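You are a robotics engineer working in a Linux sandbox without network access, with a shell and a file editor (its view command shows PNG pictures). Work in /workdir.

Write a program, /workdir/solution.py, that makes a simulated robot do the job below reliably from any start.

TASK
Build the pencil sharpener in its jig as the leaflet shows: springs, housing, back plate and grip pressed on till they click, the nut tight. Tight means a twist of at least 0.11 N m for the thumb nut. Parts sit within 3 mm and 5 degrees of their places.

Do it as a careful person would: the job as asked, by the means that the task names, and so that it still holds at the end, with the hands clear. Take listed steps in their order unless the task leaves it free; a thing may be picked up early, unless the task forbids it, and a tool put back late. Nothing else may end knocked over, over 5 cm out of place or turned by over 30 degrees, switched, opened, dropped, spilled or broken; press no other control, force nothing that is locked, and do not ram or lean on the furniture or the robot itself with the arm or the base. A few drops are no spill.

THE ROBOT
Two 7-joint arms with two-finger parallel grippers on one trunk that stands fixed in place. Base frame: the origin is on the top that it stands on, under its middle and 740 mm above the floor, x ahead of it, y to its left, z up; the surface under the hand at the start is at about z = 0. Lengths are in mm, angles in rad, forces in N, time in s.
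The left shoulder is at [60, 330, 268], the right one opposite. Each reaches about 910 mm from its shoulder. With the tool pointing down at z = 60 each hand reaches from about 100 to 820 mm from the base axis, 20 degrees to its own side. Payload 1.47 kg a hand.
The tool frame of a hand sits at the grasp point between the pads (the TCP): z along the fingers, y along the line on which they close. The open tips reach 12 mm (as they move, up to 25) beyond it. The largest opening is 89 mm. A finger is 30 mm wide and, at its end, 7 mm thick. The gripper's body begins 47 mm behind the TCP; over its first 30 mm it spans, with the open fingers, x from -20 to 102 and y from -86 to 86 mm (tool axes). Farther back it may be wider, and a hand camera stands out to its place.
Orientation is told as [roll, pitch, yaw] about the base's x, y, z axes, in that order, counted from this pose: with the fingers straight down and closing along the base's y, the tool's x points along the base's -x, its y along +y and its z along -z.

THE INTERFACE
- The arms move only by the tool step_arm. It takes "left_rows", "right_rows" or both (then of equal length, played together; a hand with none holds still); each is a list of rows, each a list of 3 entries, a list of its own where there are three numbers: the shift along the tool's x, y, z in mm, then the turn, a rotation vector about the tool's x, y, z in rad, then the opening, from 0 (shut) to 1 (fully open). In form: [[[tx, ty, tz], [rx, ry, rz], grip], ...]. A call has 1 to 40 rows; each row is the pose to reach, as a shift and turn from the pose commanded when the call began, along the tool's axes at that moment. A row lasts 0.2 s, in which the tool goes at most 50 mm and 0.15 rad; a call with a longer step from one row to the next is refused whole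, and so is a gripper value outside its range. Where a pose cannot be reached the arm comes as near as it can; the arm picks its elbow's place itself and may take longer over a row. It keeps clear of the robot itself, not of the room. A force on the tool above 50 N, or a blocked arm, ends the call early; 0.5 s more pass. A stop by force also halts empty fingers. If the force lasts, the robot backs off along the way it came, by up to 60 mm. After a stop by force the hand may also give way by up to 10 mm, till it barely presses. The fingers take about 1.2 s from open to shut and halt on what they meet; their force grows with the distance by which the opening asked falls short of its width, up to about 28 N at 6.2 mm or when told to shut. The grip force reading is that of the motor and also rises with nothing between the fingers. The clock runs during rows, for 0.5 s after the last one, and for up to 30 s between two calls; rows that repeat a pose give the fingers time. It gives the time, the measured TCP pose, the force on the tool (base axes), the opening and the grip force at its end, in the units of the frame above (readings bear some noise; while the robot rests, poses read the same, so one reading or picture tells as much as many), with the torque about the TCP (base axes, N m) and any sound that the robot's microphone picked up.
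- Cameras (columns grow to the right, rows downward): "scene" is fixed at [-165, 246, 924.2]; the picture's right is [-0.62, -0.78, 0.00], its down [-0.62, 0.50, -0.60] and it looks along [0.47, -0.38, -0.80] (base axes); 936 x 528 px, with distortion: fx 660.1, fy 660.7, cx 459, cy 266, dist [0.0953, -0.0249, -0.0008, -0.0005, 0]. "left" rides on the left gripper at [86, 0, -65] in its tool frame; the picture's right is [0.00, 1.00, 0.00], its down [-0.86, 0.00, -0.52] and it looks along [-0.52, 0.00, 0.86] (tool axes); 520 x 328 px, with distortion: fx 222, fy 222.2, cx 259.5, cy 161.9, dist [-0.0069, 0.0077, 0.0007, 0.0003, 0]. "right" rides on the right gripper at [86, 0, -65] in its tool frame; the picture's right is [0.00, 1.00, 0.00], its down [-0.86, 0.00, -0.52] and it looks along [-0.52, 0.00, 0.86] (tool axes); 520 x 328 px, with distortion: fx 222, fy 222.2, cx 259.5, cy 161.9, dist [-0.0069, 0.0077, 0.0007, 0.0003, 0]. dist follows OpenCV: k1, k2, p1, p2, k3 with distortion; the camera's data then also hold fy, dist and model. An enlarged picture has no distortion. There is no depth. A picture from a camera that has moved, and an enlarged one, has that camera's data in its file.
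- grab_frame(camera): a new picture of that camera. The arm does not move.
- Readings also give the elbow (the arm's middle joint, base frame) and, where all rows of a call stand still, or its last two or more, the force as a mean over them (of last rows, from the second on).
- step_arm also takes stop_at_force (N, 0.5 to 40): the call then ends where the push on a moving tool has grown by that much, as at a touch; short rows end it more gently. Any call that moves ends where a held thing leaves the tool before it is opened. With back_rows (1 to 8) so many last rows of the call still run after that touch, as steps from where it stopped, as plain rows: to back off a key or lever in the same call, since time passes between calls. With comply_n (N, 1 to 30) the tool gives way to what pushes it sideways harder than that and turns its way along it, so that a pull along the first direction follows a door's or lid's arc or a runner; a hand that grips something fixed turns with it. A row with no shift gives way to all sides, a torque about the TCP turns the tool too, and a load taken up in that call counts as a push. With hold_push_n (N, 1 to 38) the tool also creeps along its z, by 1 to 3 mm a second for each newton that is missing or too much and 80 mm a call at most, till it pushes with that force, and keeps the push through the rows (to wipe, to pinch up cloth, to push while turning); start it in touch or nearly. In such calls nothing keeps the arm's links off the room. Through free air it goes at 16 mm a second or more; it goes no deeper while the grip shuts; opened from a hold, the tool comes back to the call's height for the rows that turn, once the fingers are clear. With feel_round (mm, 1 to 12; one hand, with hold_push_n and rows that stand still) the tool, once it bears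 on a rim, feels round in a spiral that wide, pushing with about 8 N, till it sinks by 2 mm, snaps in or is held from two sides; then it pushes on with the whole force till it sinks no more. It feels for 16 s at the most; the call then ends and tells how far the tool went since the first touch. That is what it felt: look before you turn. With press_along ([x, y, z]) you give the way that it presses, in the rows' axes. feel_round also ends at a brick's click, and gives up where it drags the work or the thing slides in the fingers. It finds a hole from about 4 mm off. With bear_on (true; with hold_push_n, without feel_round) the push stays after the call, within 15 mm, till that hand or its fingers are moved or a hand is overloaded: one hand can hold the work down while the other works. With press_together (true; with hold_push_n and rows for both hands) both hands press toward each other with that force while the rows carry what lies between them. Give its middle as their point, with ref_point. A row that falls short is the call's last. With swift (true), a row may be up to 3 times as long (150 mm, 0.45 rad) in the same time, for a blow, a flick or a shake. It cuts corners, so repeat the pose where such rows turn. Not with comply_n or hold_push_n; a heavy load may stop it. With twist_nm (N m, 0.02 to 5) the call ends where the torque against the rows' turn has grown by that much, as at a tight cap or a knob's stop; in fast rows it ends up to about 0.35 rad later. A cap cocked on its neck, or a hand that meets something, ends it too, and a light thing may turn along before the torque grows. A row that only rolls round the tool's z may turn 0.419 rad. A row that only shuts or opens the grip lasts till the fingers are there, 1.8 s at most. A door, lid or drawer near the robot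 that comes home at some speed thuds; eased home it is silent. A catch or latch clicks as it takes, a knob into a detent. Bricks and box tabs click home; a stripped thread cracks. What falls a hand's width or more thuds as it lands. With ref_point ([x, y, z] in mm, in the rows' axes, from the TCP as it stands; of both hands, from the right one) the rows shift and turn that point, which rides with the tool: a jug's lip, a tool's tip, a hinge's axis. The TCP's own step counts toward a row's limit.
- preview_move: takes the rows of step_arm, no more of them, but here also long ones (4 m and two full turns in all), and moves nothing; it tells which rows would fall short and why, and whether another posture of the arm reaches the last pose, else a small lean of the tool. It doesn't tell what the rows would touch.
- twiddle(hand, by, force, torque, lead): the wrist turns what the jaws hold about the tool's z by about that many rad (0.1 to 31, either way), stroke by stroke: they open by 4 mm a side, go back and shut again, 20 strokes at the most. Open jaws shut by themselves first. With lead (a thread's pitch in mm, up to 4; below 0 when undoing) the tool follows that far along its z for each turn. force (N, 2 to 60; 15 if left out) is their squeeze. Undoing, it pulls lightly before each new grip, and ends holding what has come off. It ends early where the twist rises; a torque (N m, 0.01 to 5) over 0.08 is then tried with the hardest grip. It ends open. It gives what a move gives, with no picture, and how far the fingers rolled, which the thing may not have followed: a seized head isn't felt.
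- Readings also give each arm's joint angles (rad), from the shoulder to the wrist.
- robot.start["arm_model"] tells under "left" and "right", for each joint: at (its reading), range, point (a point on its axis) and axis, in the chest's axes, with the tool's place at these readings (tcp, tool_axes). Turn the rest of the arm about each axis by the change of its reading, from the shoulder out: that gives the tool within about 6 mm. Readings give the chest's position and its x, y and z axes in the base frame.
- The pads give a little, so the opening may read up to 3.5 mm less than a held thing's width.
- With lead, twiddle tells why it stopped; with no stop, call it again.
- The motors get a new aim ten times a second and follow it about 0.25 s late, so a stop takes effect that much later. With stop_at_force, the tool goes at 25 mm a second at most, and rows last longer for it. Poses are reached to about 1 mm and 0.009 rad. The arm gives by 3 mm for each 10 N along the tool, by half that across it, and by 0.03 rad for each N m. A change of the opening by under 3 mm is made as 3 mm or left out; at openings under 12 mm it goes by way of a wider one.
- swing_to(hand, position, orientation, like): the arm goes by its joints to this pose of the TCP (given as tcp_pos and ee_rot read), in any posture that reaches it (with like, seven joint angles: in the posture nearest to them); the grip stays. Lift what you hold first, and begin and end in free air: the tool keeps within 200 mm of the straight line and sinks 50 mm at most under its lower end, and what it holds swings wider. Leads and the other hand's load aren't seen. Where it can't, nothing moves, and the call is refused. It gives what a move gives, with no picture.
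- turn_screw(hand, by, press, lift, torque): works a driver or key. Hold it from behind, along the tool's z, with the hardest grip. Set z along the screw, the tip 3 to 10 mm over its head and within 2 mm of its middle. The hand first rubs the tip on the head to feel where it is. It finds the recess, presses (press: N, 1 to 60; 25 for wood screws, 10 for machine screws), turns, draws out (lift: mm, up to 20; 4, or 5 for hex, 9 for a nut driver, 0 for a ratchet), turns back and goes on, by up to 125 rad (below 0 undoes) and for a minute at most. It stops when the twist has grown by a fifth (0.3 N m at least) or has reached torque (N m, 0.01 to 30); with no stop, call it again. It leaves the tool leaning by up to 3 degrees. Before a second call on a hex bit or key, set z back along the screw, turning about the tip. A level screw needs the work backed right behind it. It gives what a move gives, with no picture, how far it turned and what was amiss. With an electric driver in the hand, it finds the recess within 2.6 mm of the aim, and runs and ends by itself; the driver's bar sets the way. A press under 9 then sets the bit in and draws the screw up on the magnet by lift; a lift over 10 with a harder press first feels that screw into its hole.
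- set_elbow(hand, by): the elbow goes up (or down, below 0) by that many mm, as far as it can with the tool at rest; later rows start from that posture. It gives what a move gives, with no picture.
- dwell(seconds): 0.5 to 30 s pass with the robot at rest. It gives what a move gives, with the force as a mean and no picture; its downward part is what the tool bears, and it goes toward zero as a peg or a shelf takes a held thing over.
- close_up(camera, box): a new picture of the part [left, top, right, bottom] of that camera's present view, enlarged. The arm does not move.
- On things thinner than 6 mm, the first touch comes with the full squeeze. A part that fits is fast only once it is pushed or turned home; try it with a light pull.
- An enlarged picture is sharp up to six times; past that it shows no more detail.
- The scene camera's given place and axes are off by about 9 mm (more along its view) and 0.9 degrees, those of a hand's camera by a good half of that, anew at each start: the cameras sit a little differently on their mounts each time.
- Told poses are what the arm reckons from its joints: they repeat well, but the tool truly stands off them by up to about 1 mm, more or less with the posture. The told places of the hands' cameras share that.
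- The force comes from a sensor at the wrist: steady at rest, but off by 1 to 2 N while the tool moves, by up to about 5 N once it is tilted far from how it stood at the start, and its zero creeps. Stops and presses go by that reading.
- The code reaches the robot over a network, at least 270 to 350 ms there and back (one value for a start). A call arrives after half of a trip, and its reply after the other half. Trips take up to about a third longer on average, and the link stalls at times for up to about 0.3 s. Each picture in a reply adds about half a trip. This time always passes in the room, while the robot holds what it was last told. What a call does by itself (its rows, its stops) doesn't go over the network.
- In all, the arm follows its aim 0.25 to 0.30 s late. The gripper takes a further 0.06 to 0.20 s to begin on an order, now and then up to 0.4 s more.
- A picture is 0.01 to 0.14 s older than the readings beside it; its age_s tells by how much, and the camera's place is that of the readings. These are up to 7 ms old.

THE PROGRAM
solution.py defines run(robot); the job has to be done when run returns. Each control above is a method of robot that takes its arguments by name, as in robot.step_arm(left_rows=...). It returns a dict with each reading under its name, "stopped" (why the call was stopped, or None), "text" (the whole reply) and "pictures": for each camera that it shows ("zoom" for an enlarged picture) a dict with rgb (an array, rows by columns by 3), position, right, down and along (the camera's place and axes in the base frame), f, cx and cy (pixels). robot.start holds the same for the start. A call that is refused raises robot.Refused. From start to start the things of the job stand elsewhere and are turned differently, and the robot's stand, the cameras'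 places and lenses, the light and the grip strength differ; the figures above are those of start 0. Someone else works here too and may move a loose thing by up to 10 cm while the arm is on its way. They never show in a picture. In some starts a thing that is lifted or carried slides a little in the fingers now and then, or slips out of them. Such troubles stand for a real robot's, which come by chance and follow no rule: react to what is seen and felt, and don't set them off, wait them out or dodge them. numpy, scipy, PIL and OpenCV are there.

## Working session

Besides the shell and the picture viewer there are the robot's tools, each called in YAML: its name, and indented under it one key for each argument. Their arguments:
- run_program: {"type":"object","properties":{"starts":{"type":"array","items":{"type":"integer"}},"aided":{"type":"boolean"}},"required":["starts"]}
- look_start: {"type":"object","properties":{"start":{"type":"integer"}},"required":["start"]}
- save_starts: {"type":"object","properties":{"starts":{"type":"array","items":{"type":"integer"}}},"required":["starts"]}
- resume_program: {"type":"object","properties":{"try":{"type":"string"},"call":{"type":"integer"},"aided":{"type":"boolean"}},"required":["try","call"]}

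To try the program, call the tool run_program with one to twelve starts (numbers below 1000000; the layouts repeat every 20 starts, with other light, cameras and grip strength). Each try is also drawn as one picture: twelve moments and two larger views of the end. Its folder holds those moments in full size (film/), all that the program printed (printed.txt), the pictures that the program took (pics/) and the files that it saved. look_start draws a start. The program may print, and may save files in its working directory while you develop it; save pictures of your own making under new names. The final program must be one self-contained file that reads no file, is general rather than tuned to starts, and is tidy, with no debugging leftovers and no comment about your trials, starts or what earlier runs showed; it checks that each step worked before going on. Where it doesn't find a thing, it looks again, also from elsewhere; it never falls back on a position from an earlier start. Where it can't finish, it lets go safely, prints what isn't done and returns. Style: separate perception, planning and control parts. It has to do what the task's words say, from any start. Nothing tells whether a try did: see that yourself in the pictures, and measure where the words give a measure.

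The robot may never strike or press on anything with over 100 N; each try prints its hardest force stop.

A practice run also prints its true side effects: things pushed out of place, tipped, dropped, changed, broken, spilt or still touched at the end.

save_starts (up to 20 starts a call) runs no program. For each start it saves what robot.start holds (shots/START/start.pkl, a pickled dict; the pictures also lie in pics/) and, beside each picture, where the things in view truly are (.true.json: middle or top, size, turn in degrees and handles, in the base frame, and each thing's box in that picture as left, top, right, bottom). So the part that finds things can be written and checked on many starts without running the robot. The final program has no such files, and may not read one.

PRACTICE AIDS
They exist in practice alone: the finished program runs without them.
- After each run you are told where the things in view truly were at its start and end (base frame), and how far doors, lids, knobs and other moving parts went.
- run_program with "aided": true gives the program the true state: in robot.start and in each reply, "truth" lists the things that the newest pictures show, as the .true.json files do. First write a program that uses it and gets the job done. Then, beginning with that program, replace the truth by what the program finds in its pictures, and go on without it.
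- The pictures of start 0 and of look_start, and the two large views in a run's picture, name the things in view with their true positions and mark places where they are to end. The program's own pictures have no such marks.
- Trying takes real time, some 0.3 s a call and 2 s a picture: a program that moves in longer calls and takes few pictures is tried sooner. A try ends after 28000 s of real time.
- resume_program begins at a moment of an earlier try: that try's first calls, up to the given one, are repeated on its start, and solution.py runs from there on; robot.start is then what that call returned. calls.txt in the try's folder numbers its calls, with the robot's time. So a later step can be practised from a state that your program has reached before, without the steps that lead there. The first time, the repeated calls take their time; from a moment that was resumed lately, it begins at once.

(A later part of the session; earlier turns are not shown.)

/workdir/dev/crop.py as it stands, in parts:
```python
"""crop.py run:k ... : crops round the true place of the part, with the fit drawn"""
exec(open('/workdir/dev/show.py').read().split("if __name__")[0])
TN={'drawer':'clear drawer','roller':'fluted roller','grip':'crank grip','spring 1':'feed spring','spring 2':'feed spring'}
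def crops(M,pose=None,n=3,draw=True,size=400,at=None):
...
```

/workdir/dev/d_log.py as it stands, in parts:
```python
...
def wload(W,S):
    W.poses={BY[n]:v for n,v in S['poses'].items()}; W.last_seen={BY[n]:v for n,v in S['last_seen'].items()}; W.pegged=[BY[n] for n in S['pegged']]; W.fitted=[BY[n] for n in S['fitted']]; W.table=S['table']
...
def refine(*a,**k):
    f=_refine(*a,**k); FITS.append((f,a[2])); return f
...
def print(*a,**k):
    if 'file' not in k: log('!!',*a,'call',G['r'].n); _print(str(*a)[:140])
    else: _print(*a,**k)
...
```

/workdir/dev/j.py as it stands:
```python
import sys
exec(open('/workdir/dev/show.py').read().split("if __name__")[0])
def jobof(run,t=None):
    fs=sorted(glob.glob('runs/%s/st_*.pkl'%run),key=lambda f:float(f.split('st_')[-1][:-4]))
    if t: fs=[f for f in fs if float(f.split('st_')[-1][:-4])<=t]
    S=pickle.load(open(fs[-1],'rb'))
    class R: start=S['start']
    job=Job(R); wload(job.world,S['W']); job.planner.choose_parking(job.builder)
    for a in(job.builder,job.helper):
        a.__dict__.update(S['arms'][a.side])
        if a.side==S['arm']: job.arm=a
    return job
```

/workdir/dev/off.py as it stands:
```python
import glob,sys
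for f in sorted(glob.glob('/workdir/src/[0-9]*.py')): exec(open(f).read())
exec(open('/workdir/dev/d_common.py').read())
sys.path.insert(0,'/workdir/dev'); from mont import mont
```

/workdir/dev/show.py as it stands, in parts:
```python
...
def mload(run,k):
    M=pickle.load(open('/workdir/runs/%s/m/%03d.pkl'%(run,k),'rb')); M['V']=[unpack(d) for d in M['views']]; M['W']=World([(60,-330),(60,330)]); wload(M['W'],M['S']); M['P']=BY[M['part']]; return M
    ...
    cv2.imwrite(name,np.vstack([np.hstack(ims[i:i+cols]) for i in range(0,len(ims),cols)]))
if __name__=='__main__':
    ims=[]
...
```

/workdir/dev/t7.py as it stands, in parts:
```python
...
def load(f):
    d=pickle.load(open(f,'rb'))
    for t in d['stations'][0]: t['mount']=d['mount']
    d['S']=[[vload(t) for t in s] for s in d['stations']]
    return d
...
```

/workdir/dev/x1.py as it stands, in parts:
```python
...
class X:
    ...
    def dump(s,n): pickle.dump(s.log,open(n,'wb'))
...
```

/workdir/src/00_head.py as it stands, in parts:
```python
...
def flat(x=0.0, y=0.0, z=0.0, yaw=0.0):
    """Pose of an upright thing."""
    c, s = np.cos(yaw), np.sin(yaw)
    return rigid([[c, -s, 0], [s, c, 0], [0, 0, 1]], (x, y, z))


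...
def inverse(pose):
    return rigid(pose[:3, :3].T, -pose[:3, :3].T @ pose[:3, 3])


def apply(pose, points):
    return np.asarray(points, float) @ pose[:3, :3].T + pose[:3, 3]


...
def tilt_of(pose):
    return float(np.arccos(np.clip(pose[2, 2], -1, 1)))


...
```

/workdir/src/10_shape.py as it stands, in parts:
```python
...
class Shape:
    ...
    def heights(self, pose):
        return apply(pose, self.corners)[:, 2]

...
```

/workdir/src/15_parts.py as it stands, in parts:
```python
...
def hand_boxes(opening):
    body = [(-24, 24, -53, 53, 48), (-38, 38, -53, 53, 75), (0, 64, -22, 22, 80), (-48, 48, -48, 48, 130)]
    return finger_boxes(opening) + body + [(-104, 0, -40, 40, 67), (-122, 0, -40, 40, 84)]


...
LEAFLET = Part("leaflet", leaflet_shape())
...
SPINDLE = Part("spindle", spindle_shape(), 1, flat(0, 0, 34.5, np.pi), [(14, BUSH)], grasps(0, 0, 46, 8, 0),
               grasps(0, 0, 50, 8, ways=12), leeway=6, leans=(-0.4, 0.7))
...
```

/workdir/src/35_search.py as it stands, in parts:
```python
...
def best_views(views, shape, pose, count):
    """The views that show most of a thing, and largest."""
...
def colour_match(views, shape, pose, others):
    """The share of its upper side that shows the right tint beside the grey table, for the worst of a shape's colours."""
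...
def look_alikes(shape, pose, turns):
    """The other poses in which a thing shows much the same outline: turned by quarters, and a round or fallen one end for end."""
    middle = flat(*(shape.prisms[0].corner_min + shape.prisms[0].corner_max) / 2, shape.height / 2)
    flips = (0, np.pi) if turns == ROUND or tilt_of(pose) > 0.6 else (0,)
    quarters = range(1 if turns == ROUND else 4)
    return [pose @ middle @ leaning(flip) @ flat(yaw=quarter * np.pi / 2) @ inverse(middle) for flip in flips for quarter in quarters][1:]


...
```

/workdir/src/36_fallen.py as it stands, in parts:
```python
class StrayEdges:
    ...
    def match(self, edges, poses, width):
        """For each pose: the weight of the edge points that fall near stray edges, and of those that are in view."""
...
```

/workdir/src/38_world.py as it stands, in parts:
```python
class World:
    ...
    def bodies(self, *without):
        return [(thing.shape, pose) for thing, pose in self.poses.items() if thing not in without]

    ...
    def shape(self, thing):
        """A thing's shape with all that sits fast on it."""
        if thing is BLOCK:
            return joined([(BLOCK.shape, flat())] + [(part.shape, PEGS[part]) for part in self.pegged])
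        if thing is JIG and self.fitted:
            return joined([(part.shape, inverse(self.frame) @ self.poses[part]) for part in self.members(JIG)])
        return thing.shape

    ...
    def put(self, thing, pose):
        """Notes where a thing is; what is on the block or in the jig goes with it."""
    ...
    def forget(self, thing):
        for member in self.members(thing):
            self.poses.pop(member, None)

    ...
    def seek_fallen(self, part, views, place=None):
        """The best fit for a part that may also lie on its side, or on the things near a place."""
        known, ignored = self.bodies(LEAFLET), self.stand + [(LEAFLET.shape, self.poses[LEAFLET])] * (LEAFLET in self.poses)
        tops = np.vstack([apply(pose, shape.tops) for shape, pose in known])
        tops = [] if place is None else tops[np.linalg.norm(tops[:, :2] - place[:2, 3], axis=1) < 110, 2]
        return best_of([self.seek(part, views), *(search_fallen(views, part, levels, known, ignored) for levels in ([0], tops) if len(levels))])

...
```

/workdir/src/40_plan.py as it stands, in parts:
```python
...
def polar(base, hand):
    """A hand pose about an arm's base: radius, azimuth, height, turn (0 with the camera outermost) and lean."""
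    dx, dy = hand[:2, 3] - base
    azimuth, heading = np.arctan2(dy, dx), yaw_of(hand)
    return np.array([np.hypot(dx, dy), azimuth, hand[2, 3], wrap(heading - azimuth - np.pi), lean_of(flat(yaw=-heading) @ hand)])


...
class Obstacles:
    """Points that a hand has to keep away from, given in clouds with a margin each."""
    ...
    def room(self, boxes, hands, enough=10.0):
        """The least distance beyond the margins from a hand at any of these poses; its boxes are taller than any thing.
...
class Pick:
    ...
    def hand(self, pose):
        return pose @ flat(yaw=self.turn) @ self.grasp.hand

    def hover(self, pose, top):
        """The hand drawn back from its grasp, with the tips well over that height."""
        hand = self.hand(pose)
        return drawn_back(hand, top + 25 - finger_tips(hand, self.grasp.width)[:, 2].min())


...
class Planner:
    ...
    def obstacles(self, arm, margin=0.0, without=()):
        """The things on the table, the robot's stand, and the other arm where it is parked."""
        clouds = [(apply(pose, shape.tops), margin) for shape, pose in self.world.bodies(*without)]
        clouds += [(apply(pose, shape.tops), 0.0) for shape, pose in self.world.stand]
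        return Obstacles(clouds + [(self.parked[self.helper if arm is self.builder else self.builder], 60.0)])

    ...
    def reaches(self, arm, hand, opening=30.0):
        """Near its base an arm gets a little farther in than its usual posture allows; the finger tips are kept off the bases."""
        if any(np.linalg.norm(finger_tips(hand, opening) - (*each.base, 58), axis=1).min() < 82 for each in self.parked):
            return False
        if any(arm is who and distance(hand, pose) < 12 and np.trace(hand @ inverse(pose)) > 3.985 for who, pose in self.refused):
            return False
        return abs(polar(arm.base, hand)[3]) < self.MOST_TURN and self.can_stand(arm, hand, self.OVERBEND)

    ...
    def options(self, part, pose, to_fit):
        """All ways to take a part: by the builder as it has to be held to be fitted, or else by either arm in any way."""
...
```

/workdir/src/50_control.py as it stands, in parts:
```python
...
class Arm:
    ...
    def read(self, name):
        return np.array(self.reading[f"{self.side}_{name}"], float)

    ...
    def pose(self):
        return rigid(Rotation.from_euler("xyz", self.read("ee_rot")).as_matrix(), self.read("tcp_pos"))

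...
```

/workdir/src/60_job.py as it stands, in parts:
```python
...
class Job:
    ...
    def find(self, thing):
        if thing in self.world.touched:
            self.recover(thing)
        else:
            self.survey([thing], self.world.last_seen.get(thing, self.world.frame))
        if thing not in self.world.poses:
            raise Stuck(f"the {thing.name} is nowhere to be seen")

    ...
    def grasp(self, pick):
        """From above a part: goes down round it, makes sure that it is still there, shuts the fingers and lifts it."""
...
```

```bash
cd /workdir; grep -H 'seated ring gear 0.[0-4]' runs/04[4-6]_*/log.txt | cut -c1-220; cat > /tmp/a.py <<'E'
exec(open('/workdir/dev/j.py').read())
np.set_printoptions(suppress=True,linewidth=200,precision=2)
for run,k in (('046_start114',75),('046_start125',80),('046_start108',107)):
    job=jobof(run); W=job.world; P=job.planner
    M=mload(run,k); wload(W,M['S']); pose=M['pose']; W.put(SPINDLE,pose)
    print(run,'ends in jig frame',apply(inverse(W.frame)@pose,[(0,0,0),(0,0,84)]).round())
    ob=P.obstacles(job.builder,without=[SPINDLE]); itself = Obstacles([(apply(pose, points), 0.0) for points in (SPINDLE.shape.tops, SPINDLE.shape.corners)])
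    n=0
    for pick in P.options(SPINDLE,pose,False):
        boxes, hands = hand_boxes(pick.grasp.opening), [pick.hand(pose), pick.hover(pose, SPINDLE.shape.heights(pose).max())]
        r=ob.room(boxes,hands); s=itself.room(boxes,hands[:1])
        if r>0 and s>0: print('  ',round(pick.cost,1),pick.grasp.lean,pick.grasp.aside,pick.grasp.gape,round(r,1),round(s,1),P.reaches(job.builder,hands[0]),polar(job.builder.base,hands[0])); n+=1
        if n>5: break
    print(len(P.options(SPINDLE,pose,False)),P.pick(SPINDLE) is not None)
E
python /tmp/a.py 2>&1 | cut -c1-200 | head -40; RAW=1 python dev/crop.py 046_start114:75 046_start125:80 046_start108:107
```

```text
runs/046_start122/log.txt:  176 seated ring gear 0.26 [0.6 -1.1 -0.8|0.009 -0.006 -0.009] seat [-0.2 -0.7 -0.8|0.009 -0.006 -0.011] False truth[ 0.  -0.3 -1.2] yaw -67.0 tilt 8
runs/046_start122/log.txt:  178 seated ring gear 0.40 [1.7 -2.2 -1.1|-0.041 -0.032 0.038] seat [0.9 -1.8 -1.1|-0.041 -0.032 0.036] False truth[-0.9  0.6 -1. ] yaw -67.0 tilt 8
runs/046_start122/log.txt:  181 seated ring gear 0.28 [0.5 -0.1 -0.0|-0.000 -0.000 -0.020] seat [-0.2 0.4 -0.0|-0.000 -0.000 -0.022] True truth[ 0.1 -1.3 -2. ] yaw -67.0 tilt 8
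046_start114 ends in jig frame [[  2.   1.  43.]
 [-56. -11. 103.]]
72 False
046_start125 ends in jig frame [[  0.  -1.  44.]
 [-54. -19. 105.]]
24 False
046_start108 ends in jig frame [[   3. -113.   31.]
 [ -74.  -96.    2.]]
   0.2 -1.1 -16 12 4.3 5.7 False [207.59   0.57  26.48  -0.82  -1.1 ]
   0.2 -1.1 -16 12 4.8 5.9 False [204.95   0.58  26.48  -0.83  -1.1 ]
   0.9 -1.1 -16 5 6.2 2.2 False [207.59   0.57  26.48  -0.82  -1.1 ]
   0.9 -1.1 -16 5 6.8 2.4 False [204.95   0.58  26.48  -0.83  -1.1 ]
   3.5 0 13 12 10.0 5.9 True [206.16   0.58  25.74  -0.82  -0.  ]
   3.6 0 13 12 10.0 5.7 True [208.82   0.56  25.74  -0.81  -0.  ]
48 True
```

View /workdir/pics/o.png

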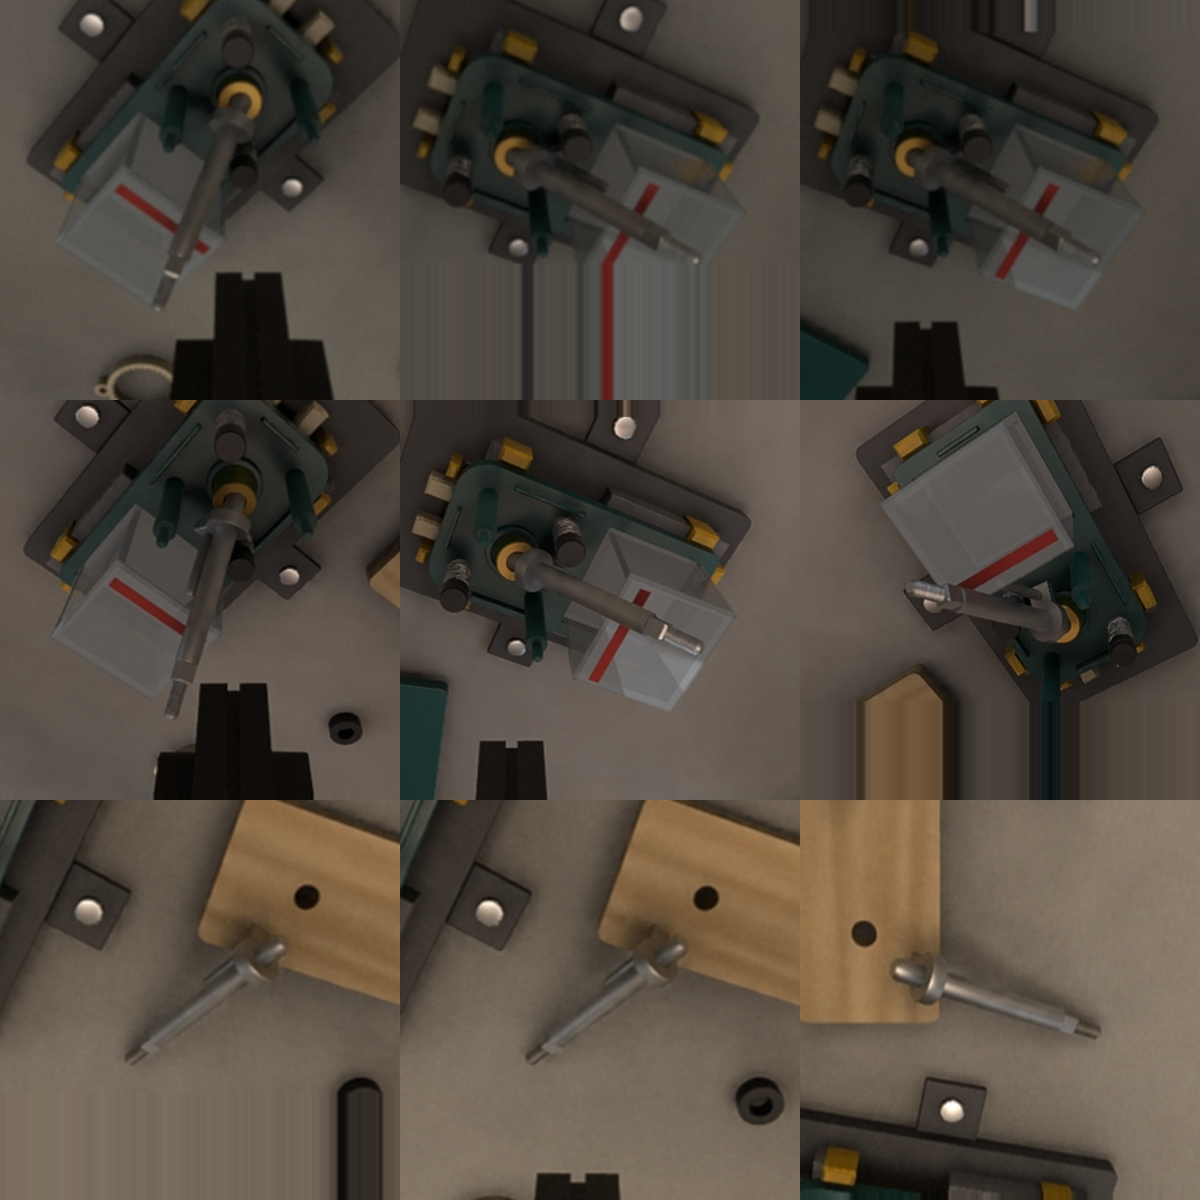

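```bash
cd /workdir; cat > /tmp/b.py <<'E'
exec(open('/workdir/dev/show.py').read().split("if __name__")[0])
import time,re
TN={'drawer':'clear drawer','roller':'fluted roller','grip':'crank grip','spring 1':'feed spring','spring 2':'feed spring'}
sets=[]
for d in sorted(glob.glob('runs/04[3-6]_*')):
    seen=set()
    for l in open(d+'/log.txt'):
        m=re.match(r'\s+seek_fallen (\d+) (.*?) ([01]\.\d\d) at.*?(truth\[.*?\])?( yaw.*)?$',l)
        if m and os.path.exists(d+'/m/%s.pkl'%m[1]):
            M=pickle.load(open(d+'/m/%s.pkl'%m[1],'rb'))
            if M.get('place') is not None:
                sets.append((d[5:],int(m[1]),m[2])); 
                if len(sys.argv)==1: print(d[5:],m[1],m[2],m[3],l[l.find('tilt'):].strip()[:70])
pickle.dump(sets,open('/tmp/sets.pkl','wb'))
E
python /tmp/b.py | awk '{k=$1" "$3" "$4; if ($3=="front"||$3=="thumb"||$3=="ring"||$3=="spring"||$3=="back") k=$1" "$3" "$4; else k=$1" "$3; c[k]++; if (c[k]<=2) print}' | cut -c1-120
```

```text
043_start0 032 spring 1 0.57 tilt 1.57 views 6 truth[-0.6  0.2 -0.4] yaw -51.0 tilt 89
043_start0 044 spring 1 0.71 tilt 0.00 views 6 truth[-0.2 -0.2  0.1] yaw -162.0 tilt 0
043_start0 084 drawer 0.07 tilt 0.27 views 6 truth[-1.3  2.8 -9.5] yaw -111.0 tilt 74
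043_start10 014 front plate 0.72 tilt 0.00 views 6 truth[ 0.5 -0.2  0.4] yaw -62.0 tilt 0
043_start10 029 spring 1 0.73 tilt 0.01 views 6 truth[ 0.2 -0.3  0.4] yaw 78.0 tilt 0
043_start10 045 spring 2 0.67 tilt 2.76 views 6 truth[ -4.7  -4.7 -14. ] yaw -32.0 tilt 90
043_start10 047 spring 2 0.68 tilt 1.57 views 6 truth[-0.7 -0.1  0. ] yaw -32.0 tilt 90
043_start11 010 chuck 0.73 tilt 0.01 views 6 truth[-0.4  0.8  0.6] yaw -59.0 tilt 0
043_start11 034 spring 1 0.65 tilt 1.55 views 6 truth[ 0.3 -0.1 -0.2] yaw -107.0 tilt 90
043_start11 055 spring 2 0.66 tilt 1.55 views 6 truth[ 1.1 -0.1 -0.4] yaw -114.0 tilt 89
043_start11 075 bush 0.85 tilt 0.00 views 6 truth[-0.   0.8 -0.3] yaw -72.0 tilt 0
043_start11 126 ring gear 0.78 tilt 0.02 views 6 truth[-0.2  0.6  0.2] yaw 108.0 tilt 0
043_start11 142 housing 0.30 tilt 0.02 views 6 truth[-1.8  1.8  2.5] yaw 24.0 tilt 90
043_start11 151 housing 0.37 tilt 0.06 views 6 truth[-1.9  2.5 -0. ] yaw 24.0 tilt 90
043_start16 024 front plate 0.70 tilt 0.00 views 6 truth[0.2 0.4 0.1] yaw -65.0 tilt 0
043_start16 039 spring 1 0.64 tilt 1.57 views 6 truth[-0.5  0.9 -0.3] yaw -95.0 tilt 89
043_start16 065 spring 2 0.66 tilt 1.59 views 6 truth[-0.1  0.1 -0.2] yaw -106.0 tilt 89
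043_start16 090 bush 0.81 tilt 0.00 views 6 truth[-0.1  0.7 -0.3] yaw -33.0 tilt 0
043_start16 131 roller 0.73 tilt 1.58 views 6 truth[-0.5  0.6 -0.1] yaw -77.0 tilt 90
043_start16 213 crank 0.78 tilt 0.02 views 6 truth[-0.4 -0.2  0. ] yaw 114.0 tilt 0
043_start16 232 thumb nut 0.76 tilt 0.01 views 6 truth[-0.2 -0.2  0.4] yaw -76.0 tilt 0
043_start18 019 front plate 0.74 tilt 0.00 views 6 truth[ 0.5 -0.3 -0.4] yaw -58.0 tilt 0
043_start18 034 spring 1 0.67 tilt 1.57 views 6 truth[ 0.2 -0.1 -0.1] yaw -140.0 tilt 89
043_start18 055 spring 2 0.65 tilt 1.56 views 6 truth[ 0.7 -0.6 -0.3] yaw -104.0 tilt 89
043_start18 072 bush 0.81 tilt 0.01 views 6 truth[0.4 0.1 0.4] yaw -86.0 tilt 0
043_start18 082 bush 0.77 tilt 1.58 views 6 truth[ 0.3  0.1 -0.5] yaw -27.0 tilt 90
043_start18 133 roller 0.68 tilt 1.57 views 6 truth[ 1.2 -0.2  0.1] yaw 102.0 tilt 90
043_start18 164 ring gear 0.78 tilt 0.02 views 6 truth[ 0.7 -0.3 -0.2] yaw -59.0 tilt 0
043_start18 190 housing 0.35 tilt 0.04 views 6 truth[ 1.4 -1.8  1.5] yaw -154.0 tilt 90
043_start4 010 chuck 0.73 tilt 0.01 views 6 truth[ 0.7 -0.3  0.1] yaw -90.0 tilt 0
043_start4 034 spring 1 0.62 tilt 1.56 views 6 truth[ 1.2  0.2 -0.3] yaw -91.0 tilt 90
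043_start4 055 spring 2 0.65 tilt 1.57 views 6 truth[-0.2  0.4 -0.1] yaw -94.0 tilt 90
043_start4 100 drawer 0.11 tilt 0.01 views 6 truth[-177.5   61.2   -6.3] yaw -69.0 tilt 90
044_start101 169 thumb nut 0.81 tilt 0.02 views 6 truth[0.4 0.2 0.7] yaw -115.0 tilt 0
044_start101 178 thumb nut 0.73 tilt 3.13 views 6 truth[-0.  -0.4  1.5] yaw 25.0 tilt 180
044_start102 002 chuck 0.67 tilt 0.01 views 6 truth[-0.4  0.3  0.2] yaw -72.0 tilt 0
045_start100 088 ring gear 0.78 tilt 0.00 views 6 truth[-0.2  0.5  0.7] yaw -83.0 tilt 0
045_start105 005 chuck 0.71 tilt 0.00 views 6 truth[ 0.6 -0.1  0.3] yaw -86.0 tilt 0
045_start105 055 bush 0.81 tilt 0.00 views 6 truth[ 0.2 -0.6 -0.3] yaw -106.0 tilt 0
045_start116 183 crank 0.82 tilt 0.04 views 6 truth[ 0.1 -0.2 -0.1] yaw 34.0 tilt 0
045_start118 047 bush 0.81 tilt 0.01 views 6 truth[ 0.3  0.  -0.5] yaw -86.0 tilt 0
045_start119 170 thumb nut 0.19 tilt 1.15 views 6 truth[-120.3  -93.9  -17.6] yaw -27.0 tilt 0
045_start119 172 thumb nut 0.87 tilt 0.01 views 6 truth[-0.7  0.4  0.1] yaw -27.0 tilt 0
045_start123 005 chuck 0.72 tilt 0.27 views 6 truth[-0.6  0.3 -0.6] yaw -141.0 tilt 15
045_start123 112 ring gear 0.78 tilt 0.00 views 6 truth[ 0.8 -0.7 -0.4] yaw -157.0 tilt 0
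045_start123 113 ring gear 0.81 tilt 0.00 views 6 truth[ 0.1 -0.7 -0.4] yaw -157.0 tilt 0
045_start126 004 chuck 0.70 tilt 0.00 views 6 truth[0.8 0.2 0.5] yaw -108.0 tilt 0
046_start107 055 bush 0.84 tilt 0.00 views 6 truth[-0.3 -0.4 -0.3] yaw -107.0 tilt 0
046_start107 073 drawer 0.28 tilt 1.58 views 6 truth[-86.7 119.6  -0.3] yaw -60.0 tilt 90
046_start107 082 drawer 0.27 tilt 1.58 views 6 truth[-97.1 778.5  -0.4] yaw -60.0 tilt 90
046_start108 018 front plate 0.69 tilt 0.00 views 6 truth[ 0.2 -0.  -0.4] yaw -44.0 tilt 0
046_start108 022 front plate 0.18 tilt 0.87 views 6 truth[11.2  9.1 63.7] yaw 92.0 tilt 0
046_start108 045 spring 1 0.75 tilt 0.02 views 6 truth[-0.3  0.3  0.1] yaw -136.0 tilt 0
046_start108 084 drawer 0.58 tilt 0.00 views 6 truth[-0.2 -0.4 -0.4] yaw -118.0 tilt 0
046_start108 107 spindle 0.42 tilt 1.93 views 6 truth[ 0.   0.8 -0.8] yaw 3.0 tilt 111
046_start108 116 spindle 0.37 tilt 1.93 views 6 truth[ 0.2  0.4 -0. ] yaw 3.0 tilt 111
046_start109 060 bush 0.77 tilt 1.57 views 6 truth[-0.1 -0.3 -1. ] yaw 32.0 tilt 90
046_start109 073 bush 0.73 tilt 1.57 views 6 truth[ 0.3  0.7 -0.7] yaw 167.0 tilt 90
046_start109 133 spindle 0.42 tilt 1.64 views 6 truth[ 0.   0.4 -0.7] yaw -158.0 tilt 95
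046_start109 200 ring gear 0.76 tilt 0.00 views 6 truth[ 0.9 -0.1  0.4] yaw -26.0 tilt 0
046_start114 075 spindle 0.51 tilt 0.77 views 6 truth[-0.2  0.4 -0.2] yaw -153.0 tilt 44
046_start114 083 spindle 0.25 tilt 2.62 views 6 truth[3.7 8.2 3.6] yaw -153.0 tilt 44
046_start120 024 spring 1 0.69 tilt 0.00 views 6 truth[ 1.3 -1.2  0.1] yaw -148.0 tilt 0
046_start120 063 drawer 0.47 tilt 0.00 views 6 truth[0.4 0.1 0.1] yaw -75.0 tilt 0
046_start120 081 spindle 0.42 tilt 1.64 views 6 truth[ 0.9 -0.5 -0. ] yaw -144.0 tilt 95
046_start122 019 front plate 0.74 tilt 0.00 views 6 truth[-0.1 -0.6 -0.4] yaw -101.0 tilt 0
046_start122 073 drawer 0.22 tilt 1.57 views 6 truth[-0.7  0.4 -2.1] yaw -48.0 tilt 90
046_start122 089 drawer 0.56 tilt 0.02 views 6 truth[ 0.2 -0.5 -0. ] yaw -48.0 tilt 0
046_start122 107 spindle 0.44 tilt 1.65 views 6 truth[-0.   0.6  0.4] yaw -119.0 tilt 95
046_start122 114 spindle 0.43 tilt 1.66 views 6 truth[-1.1 -1.7 -4.4] yaw -119.0 tilt 95
046_start122 200 back plate 0.78 tilt 0.00 views 6 truth[ 0.3 -0.4  1. ] yaw -8.0 tilt 0
046_start122 249 thumb nut 0.81 tilt 0.01 views 6 truth[0.7 0.5 0.4] yaw -77.0 tilt 0
046_start122 274 grip 0.67 tilt 0.00 views 6 truth[0.8 0.5 0.1] yaw -128.0 tilt 0
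046_start123 068 drawer 0.46 tilt 1.57 views 6 truth[-0.8 -0.1 -0.5] yaw 17.0 tilt 90
046_start123 187 crank 0.84 tilt 0.00 views 6 truth[ 0.   0.2 -0.2] yaw -49.0 tilt 0
046_start124 011 chuck 0.74 tilt 0.01 views 6 truth[-0.2  1.1  0.3] yaw -79.0 tilt 0
046_start124 074 drawer 0.56 tilt 0.01 views 6 truth[-0.3  1.5  0. ] yaw -97.0 tilt 0
046_start124 092 spindle 0.47 tilt 1.66 views 6 truth[ 0.6  0.5 -0.1] yaw 3.0 tilt 95
046_start124 100 spindle 0.44 tilt 1.80 views 6 truth[ 0.4  2.1 -2.8] yaw 48.0 tilt 95
046_start125 024 spring 1 0.67 tilt 0.04 views 6 truth[-0.2 -0.1  0.4] yaw -164.0 tilt 0
046_start125 080 spindle 0.56 tilt 0.76 views 6 truth[-0.3  0.2 -0.5] yaw 167.0 tilt 43
046_start125 088 spindle 0.56 tilt 0.76 views 6 truth[-0.3 -0.1  0.1] yaw 167.0 tilt 43
046_start132 058 bush 0.82 tilt 1.57 views 6 truth[ 0.2  0.3 -1.1] yaw 171.0 tilt 90
046_start132 059 bush 0.70 tilt 1.58 views 6 truth[ 0.6  0.8 -1.1] yaw 171.0 tilt 90
046_start136 024 front plate 0.73 tilt 0.00 views 6 truth[ 0.1 -0.2  0.1] yaw -61.0 tilt 0
046_start136 078 drawer 0.38 tilt 1.57 views 6 truth[0.4 0.2 0.3] yaw -172.0 tilt 90
046_start136 086 drawer 0.00 tilt 0.00 views 0 truth[195.  -16.   -6.4] yaw -172.0 tilt 90
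046_start136 151 spindle 0.53 tilt 1.65 views 6 truth[-0.8  0.8 -0.3] yaw 123.0 tilt 95
046_start143 110 ring gear 0.81 tilt 0.01 views 6 truth[ 0.3 -0.2  0.1] yaw -95.0 tilt 0
```

```bash
cd /workdir; cat > /tmp/c.py <<'E'
exec(open('/workdir/dev/show.py').read().split("if __name__")[0])
import time
cv2.setNumThreads(1)
sets=[s for s in pickle.load(open('/tmp/sets.pkl','rb')) if s[2] in('chuck','front plate','bush','spring 1') ]
P=BY[sys.argv[1]]; out=[]
for run,k,n in sets[::3]:
    M=mload(run,k); W=M['W']; W.put(M['P'],M['pose']); t=time.time()
    f=W.seek_fallen(P,M['V'],M['place']); out.append('%s:%d %.2f(t%.1f z%.0f %.0fs)'%(run[4:],k,f.score,tilt_of(f.pose),f.pose[2,3],time.time()-t))
print(P.name,' '.join(out))
E
(python /tmp/c.py drawer > /tmp/c1.txt 2>&1 & python /tmp/c.py spindle > /tmp/c2.txt 2>&1; wait); cat /tmp/c1.txt /tmp/c2.txt | cut -c1-900; grep -h 'seek_fallen.*drawer' runs/046_start107/log.txt runs/046_start122/log.txt | cut -c1-150 | head -24;  python dev/crop.py 043_start0:84 046_start122:73 046_start136:78 046_start123:68
```

```text
drawer start0:32 0.17(t1.6 z23 18s) start10:29 0.18(t3.1 z55 21s) start11:75 0.11(t1.3 z74 20s) start16:90 0.11(t1.6 z21 18s) start18:72 0.21(t1.6 z22 19s) start4:10 0.21(t1.6 z22 26s) start105:5 0.23(t1.3 z52 16s) start123:5 0.15(t0.0 z0 22s) start108:18 0.29(t1.6 z21 17s) start108:28 0.29(t1.0 z28 17s) start109:60 0.23(t1.6 z23 25s) start109:86 0.26(t0.9 z38 17s) start124:11 0.25(t1.6 z22 27s) start132:59 0.20(t1.5 z20 22s) start132:62 0.22(t1.6 z22 31s) start132:65 0.20(t3.1 z55 22s)
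spindle start0:32 0.27(t0.0 z0 20s) start10:29 0.30(t0.7 z4 23s) start11:75 0.23(t2.2 z78 19s) start16:90 0.26(t1.5 z13 18s) start18:72 0.27(t1.3 z36 19s) start4:10 0.26(t1.7 z16 27s) start105:5 0.27(t1.6 z8 16s) start123:5 0.25(t0.5 z2 27s) start108:18 0.31(t1.7 z16 16s) start108:28 0.36(t1.9 z32 20s) start109:60 0.19(t0.0 z1 25s) start109:86 0.26(t1.6 z10 17s) start124:11 0.31(t1.7 z18 29s) start132:59 0.24(t0.2 z21 19s) start132:62 0.26(t2.4 z93 31s) start132:65 0.23(t0.0 z0 18s)
   seek_fallen 073 drawer 0.28 at [279.27 -73.61  21.51] tilt 1.58 views 6 truth[-86.7 119.6  -0.3] yaw -60.0 tilt 90
   seek_fallen 074 drawer 0.38 at [170.19  58.97  21.67] tilt 1.58 views 6 truth[-0.6  0.5 -0.4] yaw -60.0 tilt 90
   seek_fallen 075 drawer 0.42 at [170.26  59.34  21.58] tilt 1.58 views 6 truth[-0.6 -0.  -0.3] yaw -60.0 tilt 90
   seek_fallen 076 drawer 0.53 at [ 110.04 -778.5    22.9 ] tilt 1.63 views 6 truth[ 82.9 824.5  -0.4] yaw -60.0 tilt 90
   seek_fallen 077 drawer 0.28 at [-368.89  263.37   21.26] tilt 1.57 views 6 truth[ 561.9 -163.3   -0.2] yaw -60.0 tilt 90
   seek_fallen 078 drawer 0.51 at [-277.03  362.13   23.43] tilt 1.57 views 6 truth[ 446.5 -302.5   -2.4] yaw -60.0 tilt 90
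   seek_fallen 079 drawer 0.36 at [171.35  58.7   21.59] tilt 1.58 views 6 truth[-1.6  0.5 -0.4] yaw -60.0 tilt 90
   seek_fallen 080 drawer 0.52 at [ 113.9  -778.58   22.9 ] tilt 1.63 views 6 truth[ 79.1 824.6  -0.4] yaw -60.0 tilt 90
   seek_fallen 082 drawer 0.27 at [ 290.22 -678.43   21.55] tilt 1.58 views 6 truth[-97.1 778.5  -0.4] yaw -60.0 tilt 90
   seek_fallen 083 drawer 0.38 at [  43.03 -725.78   19.98] tilt 1.56 views 6 truth[150.  771.7   0.6] yaw -60.0 tilt 90
   seek_fallen 084 drawer 0.46 at [172.27  55.55  24.19] tilt 1.59 views 6 truth[-2.7  3.9 -2.5] yaw -60.0 tilt 90
   seek_fallen 085 drawer 0.44 at [ 320.15 -728.66   21.72] tilt 1.56 views 6 truth[-127.1  774.6   -1. ] yaw -60.0 tilt 90
   seek_fallen 086 drawer 0.37 at [170.82  58.68  21.71] tilt 1.59 views 6 truth[-1.1  0.6 -0.3] yaw -60.0 tilt 90
   seek_fallen 087 drawer 0.36 at [-179.18   66.96   23.08] tilt 1.56 views 6 truth[364.3 -19.8  -2.4] yaw -60.0 tilt 90
   seek_fallen 088 drawer 0.43 at [ 294.37 -728.39   23.16] tilt 1.55 views 6 truth[-101.3  774.3   -2.6] yaw -60.0 tilt 90
   seek_fallen 089 drawer 0.36 at [-186.31   43.36   23.01] tilt 1.56 views 6 truth[371.3   3.8  -2.3] yaw -60.0 tilt 90
   seek_fallen 091 drawer 0.09 at [169.74  59.95  21.16] tilt 1.59 views 6 truth[-0.3 -0.3  0.4] yaw -60.0 tilt 90
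   seek_fallen 092 drawer 0.38 at [170.22  58.76  21.74] tilt 1.58 views 6 truth[-0.6  0.6 -0.4] yaw -60.0 tilt 90
   seek_fallen 093 drawer 0.42 at [170.54  59.49  21.68] tilt 1.58 views 6 truth[-0.9 -0.2 -0.4] yaw -60.0 tilt 90
   seek_fallen 094 drawer 0.52 at [ 111.55 -778.74   22.89] tilt 1.63 views 6 truth[ 81.4 824.7  -0.4] yaw -60.0 tilt 90
   seek_fallen 095 drawer 0.30 at [-273.8   209.47   21.01] tilt 1.56 views 6 truth[ 466.1 -163.5   -0.4] yaw -60.0 tilt 90
   seek_fallen 096 drawer 0.41 at [-199.56  442.84   23.27] tilt 1.57 views 6 truth[ 415.3 -355.2   -2.3] yaw -60.0 tilt 90
   seek_fallen 097 drawer 0.35 at [169.49  60.79  21.5 ] tilt 1.58 views 6 truth[-0.1 -0.9 -0.3] yaw -60.0 tilt 90
   seek_fallen 098 drawer 0.49 at [ 108.8  -780.39   22.79] tilt 1.62 views 6 truth[ 84.1 826.4  -0.4] yaw -60.0 tilt 90
```

View /workdir/pics/o.png

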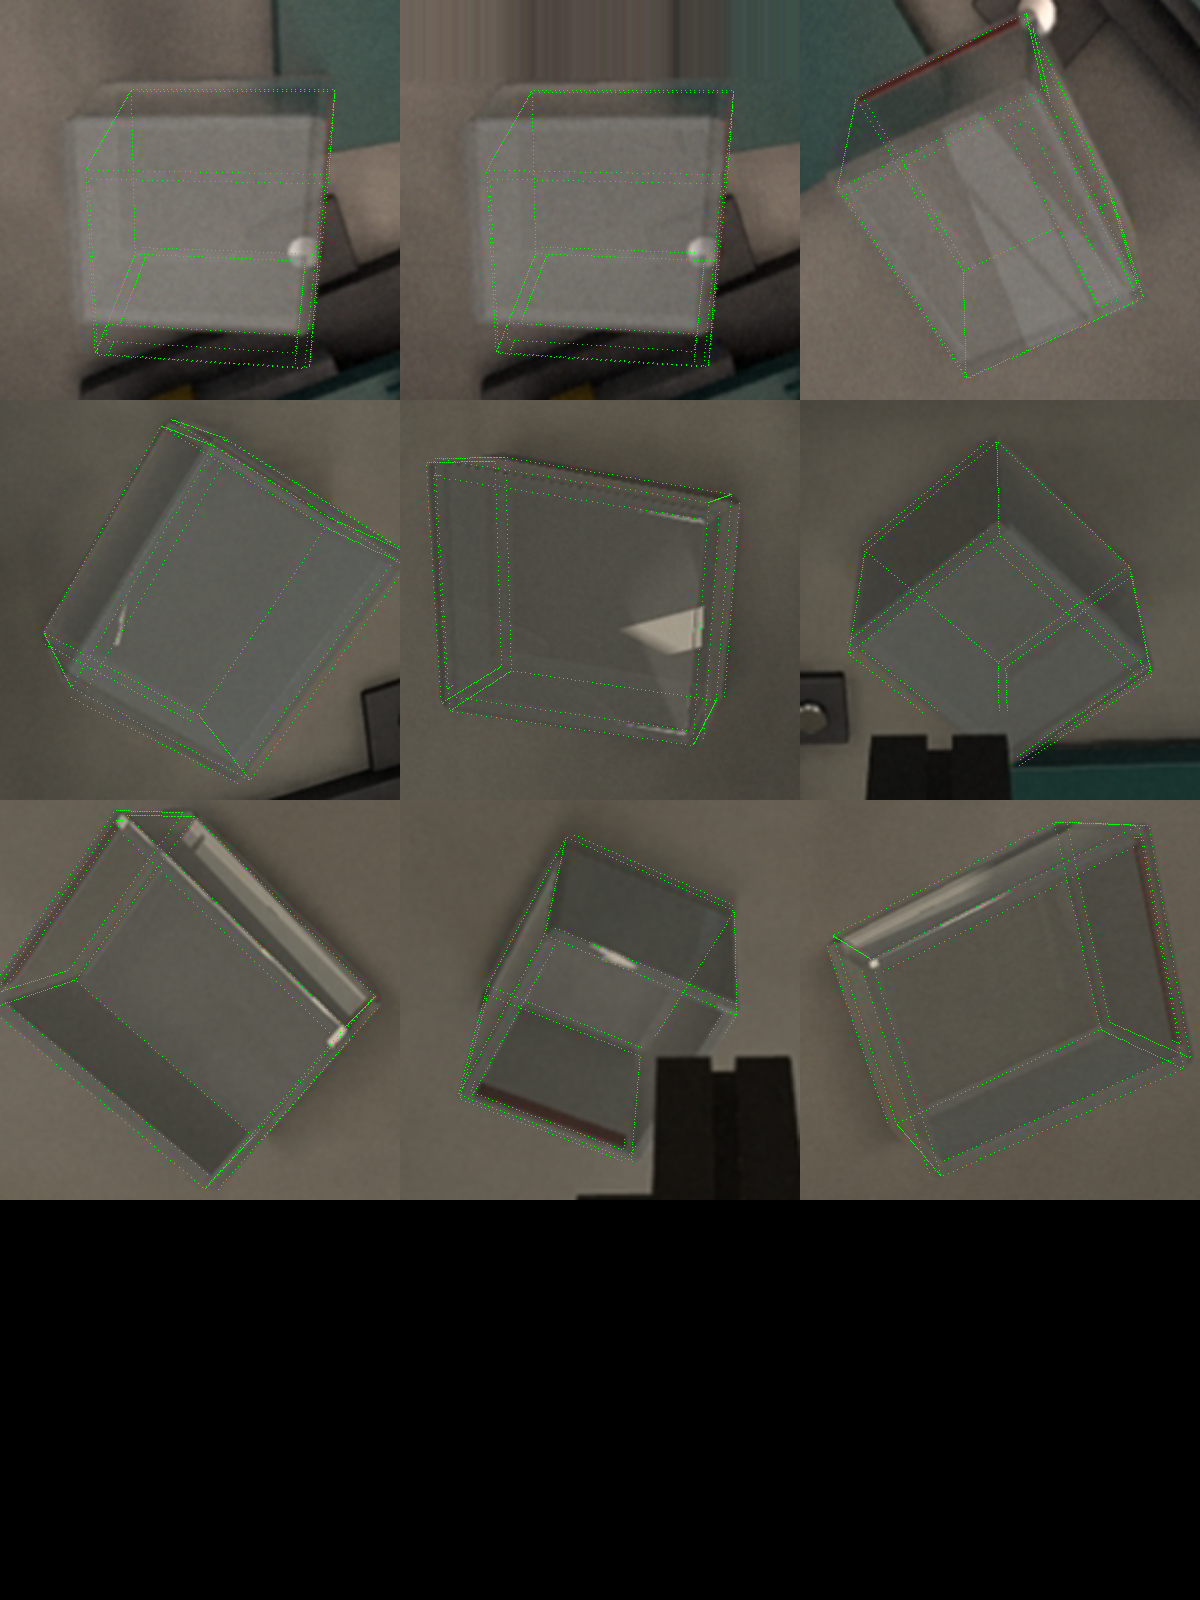

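```bash
cd /workdir; diff <(cat old/src_046/*.py) <(cat src/*.py) | grep -c '^[<>]'; cat > /tmp/d.py <<'E'
exec(open('/workdir/dev/show.py').read().split("if __name__")[0])
np.set_printoptions(suppress=True,linewidth=200,precision=2)
for a in sys.argv[1:]:
    run,k=a.split(':'); M=mload(run,int(k)); W=M['W']; P=M['P']; W.forget(P); V=M['V']; sh=P.shape; known=W.bodies(LEAFLET)
    f=W.seek_fallen(P,V,M['place']); T=[t for t in M['truth'] if 'drawer' in t['name']]
    print(a,'%.2f'%f.score,[(np.round(t['centre']-apply(f.pose,sh.middle),1),t['yaw'],t.get('tilt')) for t in T])
    for p in [f.pose,*look_alikes(sh,f.pose,1)]:
        vs=best_views(V,sh,p,3)
        g=refine(vs,sh,p,(4,4,.35,.015,.015,.06),known,(1.5,.8,.6),flat(*apply(p,sh.middle)),.6)
        print('    x',g.pose[:3,0].round(1),'z',g.pose[:3,2].round(1),'edges %.2f'%g.score,'colour %.2f'%colour_match(vs,sh,g.pose,known),'low %.1f'%sh.heights(g.pose).min())
E
(python /tmp/d.py 043_start0:84 043_start4:101 046_start107:91 > /tmp/d1.txt 2>&1 & python /tmp/d.py 046_start122:73 046_start123:68 046_start136:78 > /tmp/d2.txt 2>&1; wait); cat /tmp/d1.txt /tmp/d2.txt | cut -c1-160
```

```text
49
043_start0:84 0.17 [(array([207.6, -38.5,   6.5]), -111.0, 74)]
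    x [-0.  0.  1.] z [-1.  0. -0.] edges 0.19 colour 0.00 low -2.0
    x [ 0.  1. -0.] z [-1.  0.  0.] edges 0.11 colour 1.00 low -3.1
    x [-0.1 -0.  -1. ] z [-1.   0.   0.1] edges 0.15 colour 1.00 low -2.5
    x [-0.1 -1.   0. ] z [-1.   0.1  0. ] edges 0.11 colour 1.00 low -2.7
    x [-0. -0. -1.] z [ 1. -0. -0.] edges 0.14 colour 1.00 low -2.4
    x [ 0.  1. -0.] z [ 1. -0.  0.] edges 0.13 colour 0.00 low -3.2
    x [0.1 0.  1. ] z [ 1.  -0.  -0.1] edges 0.13 colour 1.00 low -2.6
    x [-0. -1.  0.] z [ 1. -0.  0.] edges 0.10 colour 0.00 low -2.7
043_start4:101 0.40 [(array([-0.5,  0.3,  0.1]), -69.0, 90)]
    x [-0.  0. -1.] z [ 0.9  0.3 -0. ] edges 0.41 colour 1.00 low -2.0
    x [-0.3  0.9 -0. ] z [0.9 0.3 0. ] edges 0.25 colour 0.00 low -3.3
    x [-0. -0.  1.] z [0.9 0.3 0. ] edges 0.38 colour 0.00 low -1.3
    x [ 0.3 -1.   0. ] z [ 1.   0.3 -0. ] edges 0.21 colour 1.00 low -3.9
    x [ 0. -0.  1.] z [-0.9 -0.3 -0. ] edges 0.53 colour 0.00 low -0.3
    x [-0.3  0.9 -0. ] z [-0.9 -0.3  0. ] edges 0.29 colour 1.00 low -2.6
    x [ 0.  0. -1.] z [-0.9 -0.3 -0. ] edges 0.35 colour 0.00 low -1.4
    x [ 0.4 -0.9 -0. ] z [-0.9 -0.4  0. ] edges 0.30 colour 1.00 low -2.0
046_start107:91 0.14 [(array([-49.6,  99.5,  -6. ]), -60.0, 90)]
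    x [-1.  -0.1  0. ] z [-0.   0.1 -1. ] edges 0.18 colour 1.00 low -3.1
    x [0. 1. 0.] z [-0.  0. -1.] edges 0.12 colour 0.00 low -1.3
    x [ 1.   0.1 -0. ] z [-0.   0.1 -1. ] edges 0.16 colour 0.00 low -2.9
    x [-0. -1. -0.] z [-0.  0. -1.] edges 0.16 colour 1.00 low -1.2
    x [ 1.  0. -0.] z [ 0.  -0.1  1. ] edges 0.16 colour 0.00 low -1.6
    x [-0.   1.   0.1] z [ 0.  -0.1  1. ] edges 0.19 colour 0.00 low -2.2
    x [-1.  -0.1  0. ] z [ 0.  -0.1  1. ] edges 0.13 colour 0.00 low -2.4
    x [-0.1 -1.  -0.1] z [ 0.  -0.1  1. ] edges 0.14 colour 0.00 low -2.2
046_start122:73 0.22 [(array([-0.7,  0.4, -2.1]), -48.0, 90)]
    x [-0.  0.  1.] z [ 0.7  0.7 -0. ] edges 0.27 colour 0.00 low 0.6
    x [ 0.7 -0.7 -0. ] z [ 0.7  0.7 -0. ] edges 0.22 colour 0.00 low -2.1
    x [-0. -0. -1.] z [ 0.7  0.7 -0. ] edges 0.25 colour 0.00 low 0.6
    x [-0.7  0.7  0. ] z [ 0.7  0.7 -0. ] edges 0.18 colour 0.00 low -1.5
    x [ 0. -0. -1.] z [-0.7 -0.7  0. ] edges 0.27 colour 0.00 low 0.7
    x [ 0.7 -0.7 -0. ] z [-0.7 -0.7 -0. ] edges 0.21 colour 0.00 low -2.2
    x [0. 0. 1.] z [-0.7 -0.7  0. ] edges 0.24 colour 0.00 low 0.7
    x [-0.7  0.7  0. ] z [-0.7 -0.7 -0. ] edges 0.19 colour 0.00 low -1.9
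046_start123:68 0.46 [(array([-0.8, -0.1, -0.5]), 17.0, 90)]
    x [-0.  0.  1.] z [ 0.3 -1.   0. ] edges 0.52 colour 1.00 low 0.4
    x [-1.  -0.3 -0. ] z [ 0.3 -1.  -0. ] edges 0.27 colour 1.00 low -2.1
    x [-0. -0. -1.] z [ 0.3 -1.   0. ] edges 0.35 colour 0.00 low 0.1
    x [1.  0.3 0. ] z [ 0.3 -1.  -0. ] edges 0.30 colour 1.00 low -3.0
    x [-0.  0. -1.] z [-0.3  1.   0. ] edges 0.39 colour 1.00 low 0.1
    x [-1.  -0.2 -0. ] z [-0.2  1.  -0. ] edges 0.37 colour 1.00 low -1.2
    x [-0.  0.  1.] z [-0.3  1.  -0. ] edges 0.38 colour 1.00 low -0.1
    x [1.  0.2 0. ] z [-0.2  1.  -0. ] edges 0.30 colour 1.00 low -1.0
046_start136:78 0.38 [(array([0.4, 0.2, 0.3]), -172.0, 90)]
    x [0. 0. 1.] z [-0.1  1.  -0. ] edges 0.38 colour 0.02 low -0.9
    x [ 1.   0.1 -0. ] z [-0.1  1.   0. ] edges 0.28 colour 1.00 low -3.6
    x [-0. -0. -1.] z [-0.1  1.  -0. ] edges 0.29 colour 0.00 low -2.8
    x [-1.  -0.1  0. ] z [-0.1  1.   0. ] edges 0.25 colour 1.00 low -3.1
    x [-0. -0. -1.] z [ 0.1 -1.   0. ] edges 0.35 colour 0.00 low -1.9
    x [ 1.   0.2 -0. ] z [ 0.2 -1.  -0. ] edges 0.26 colour 0.00 low -3.8
    x [0. 0. 1.] z [ 0.1 -1.   0. ] edges 0.31 colour 0.00 low -1.2
    x [-1.  -0.1  0. ] z [ 0.1 -1.  -0. ] edges 0.27 colour 0.00 low -3.5
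```

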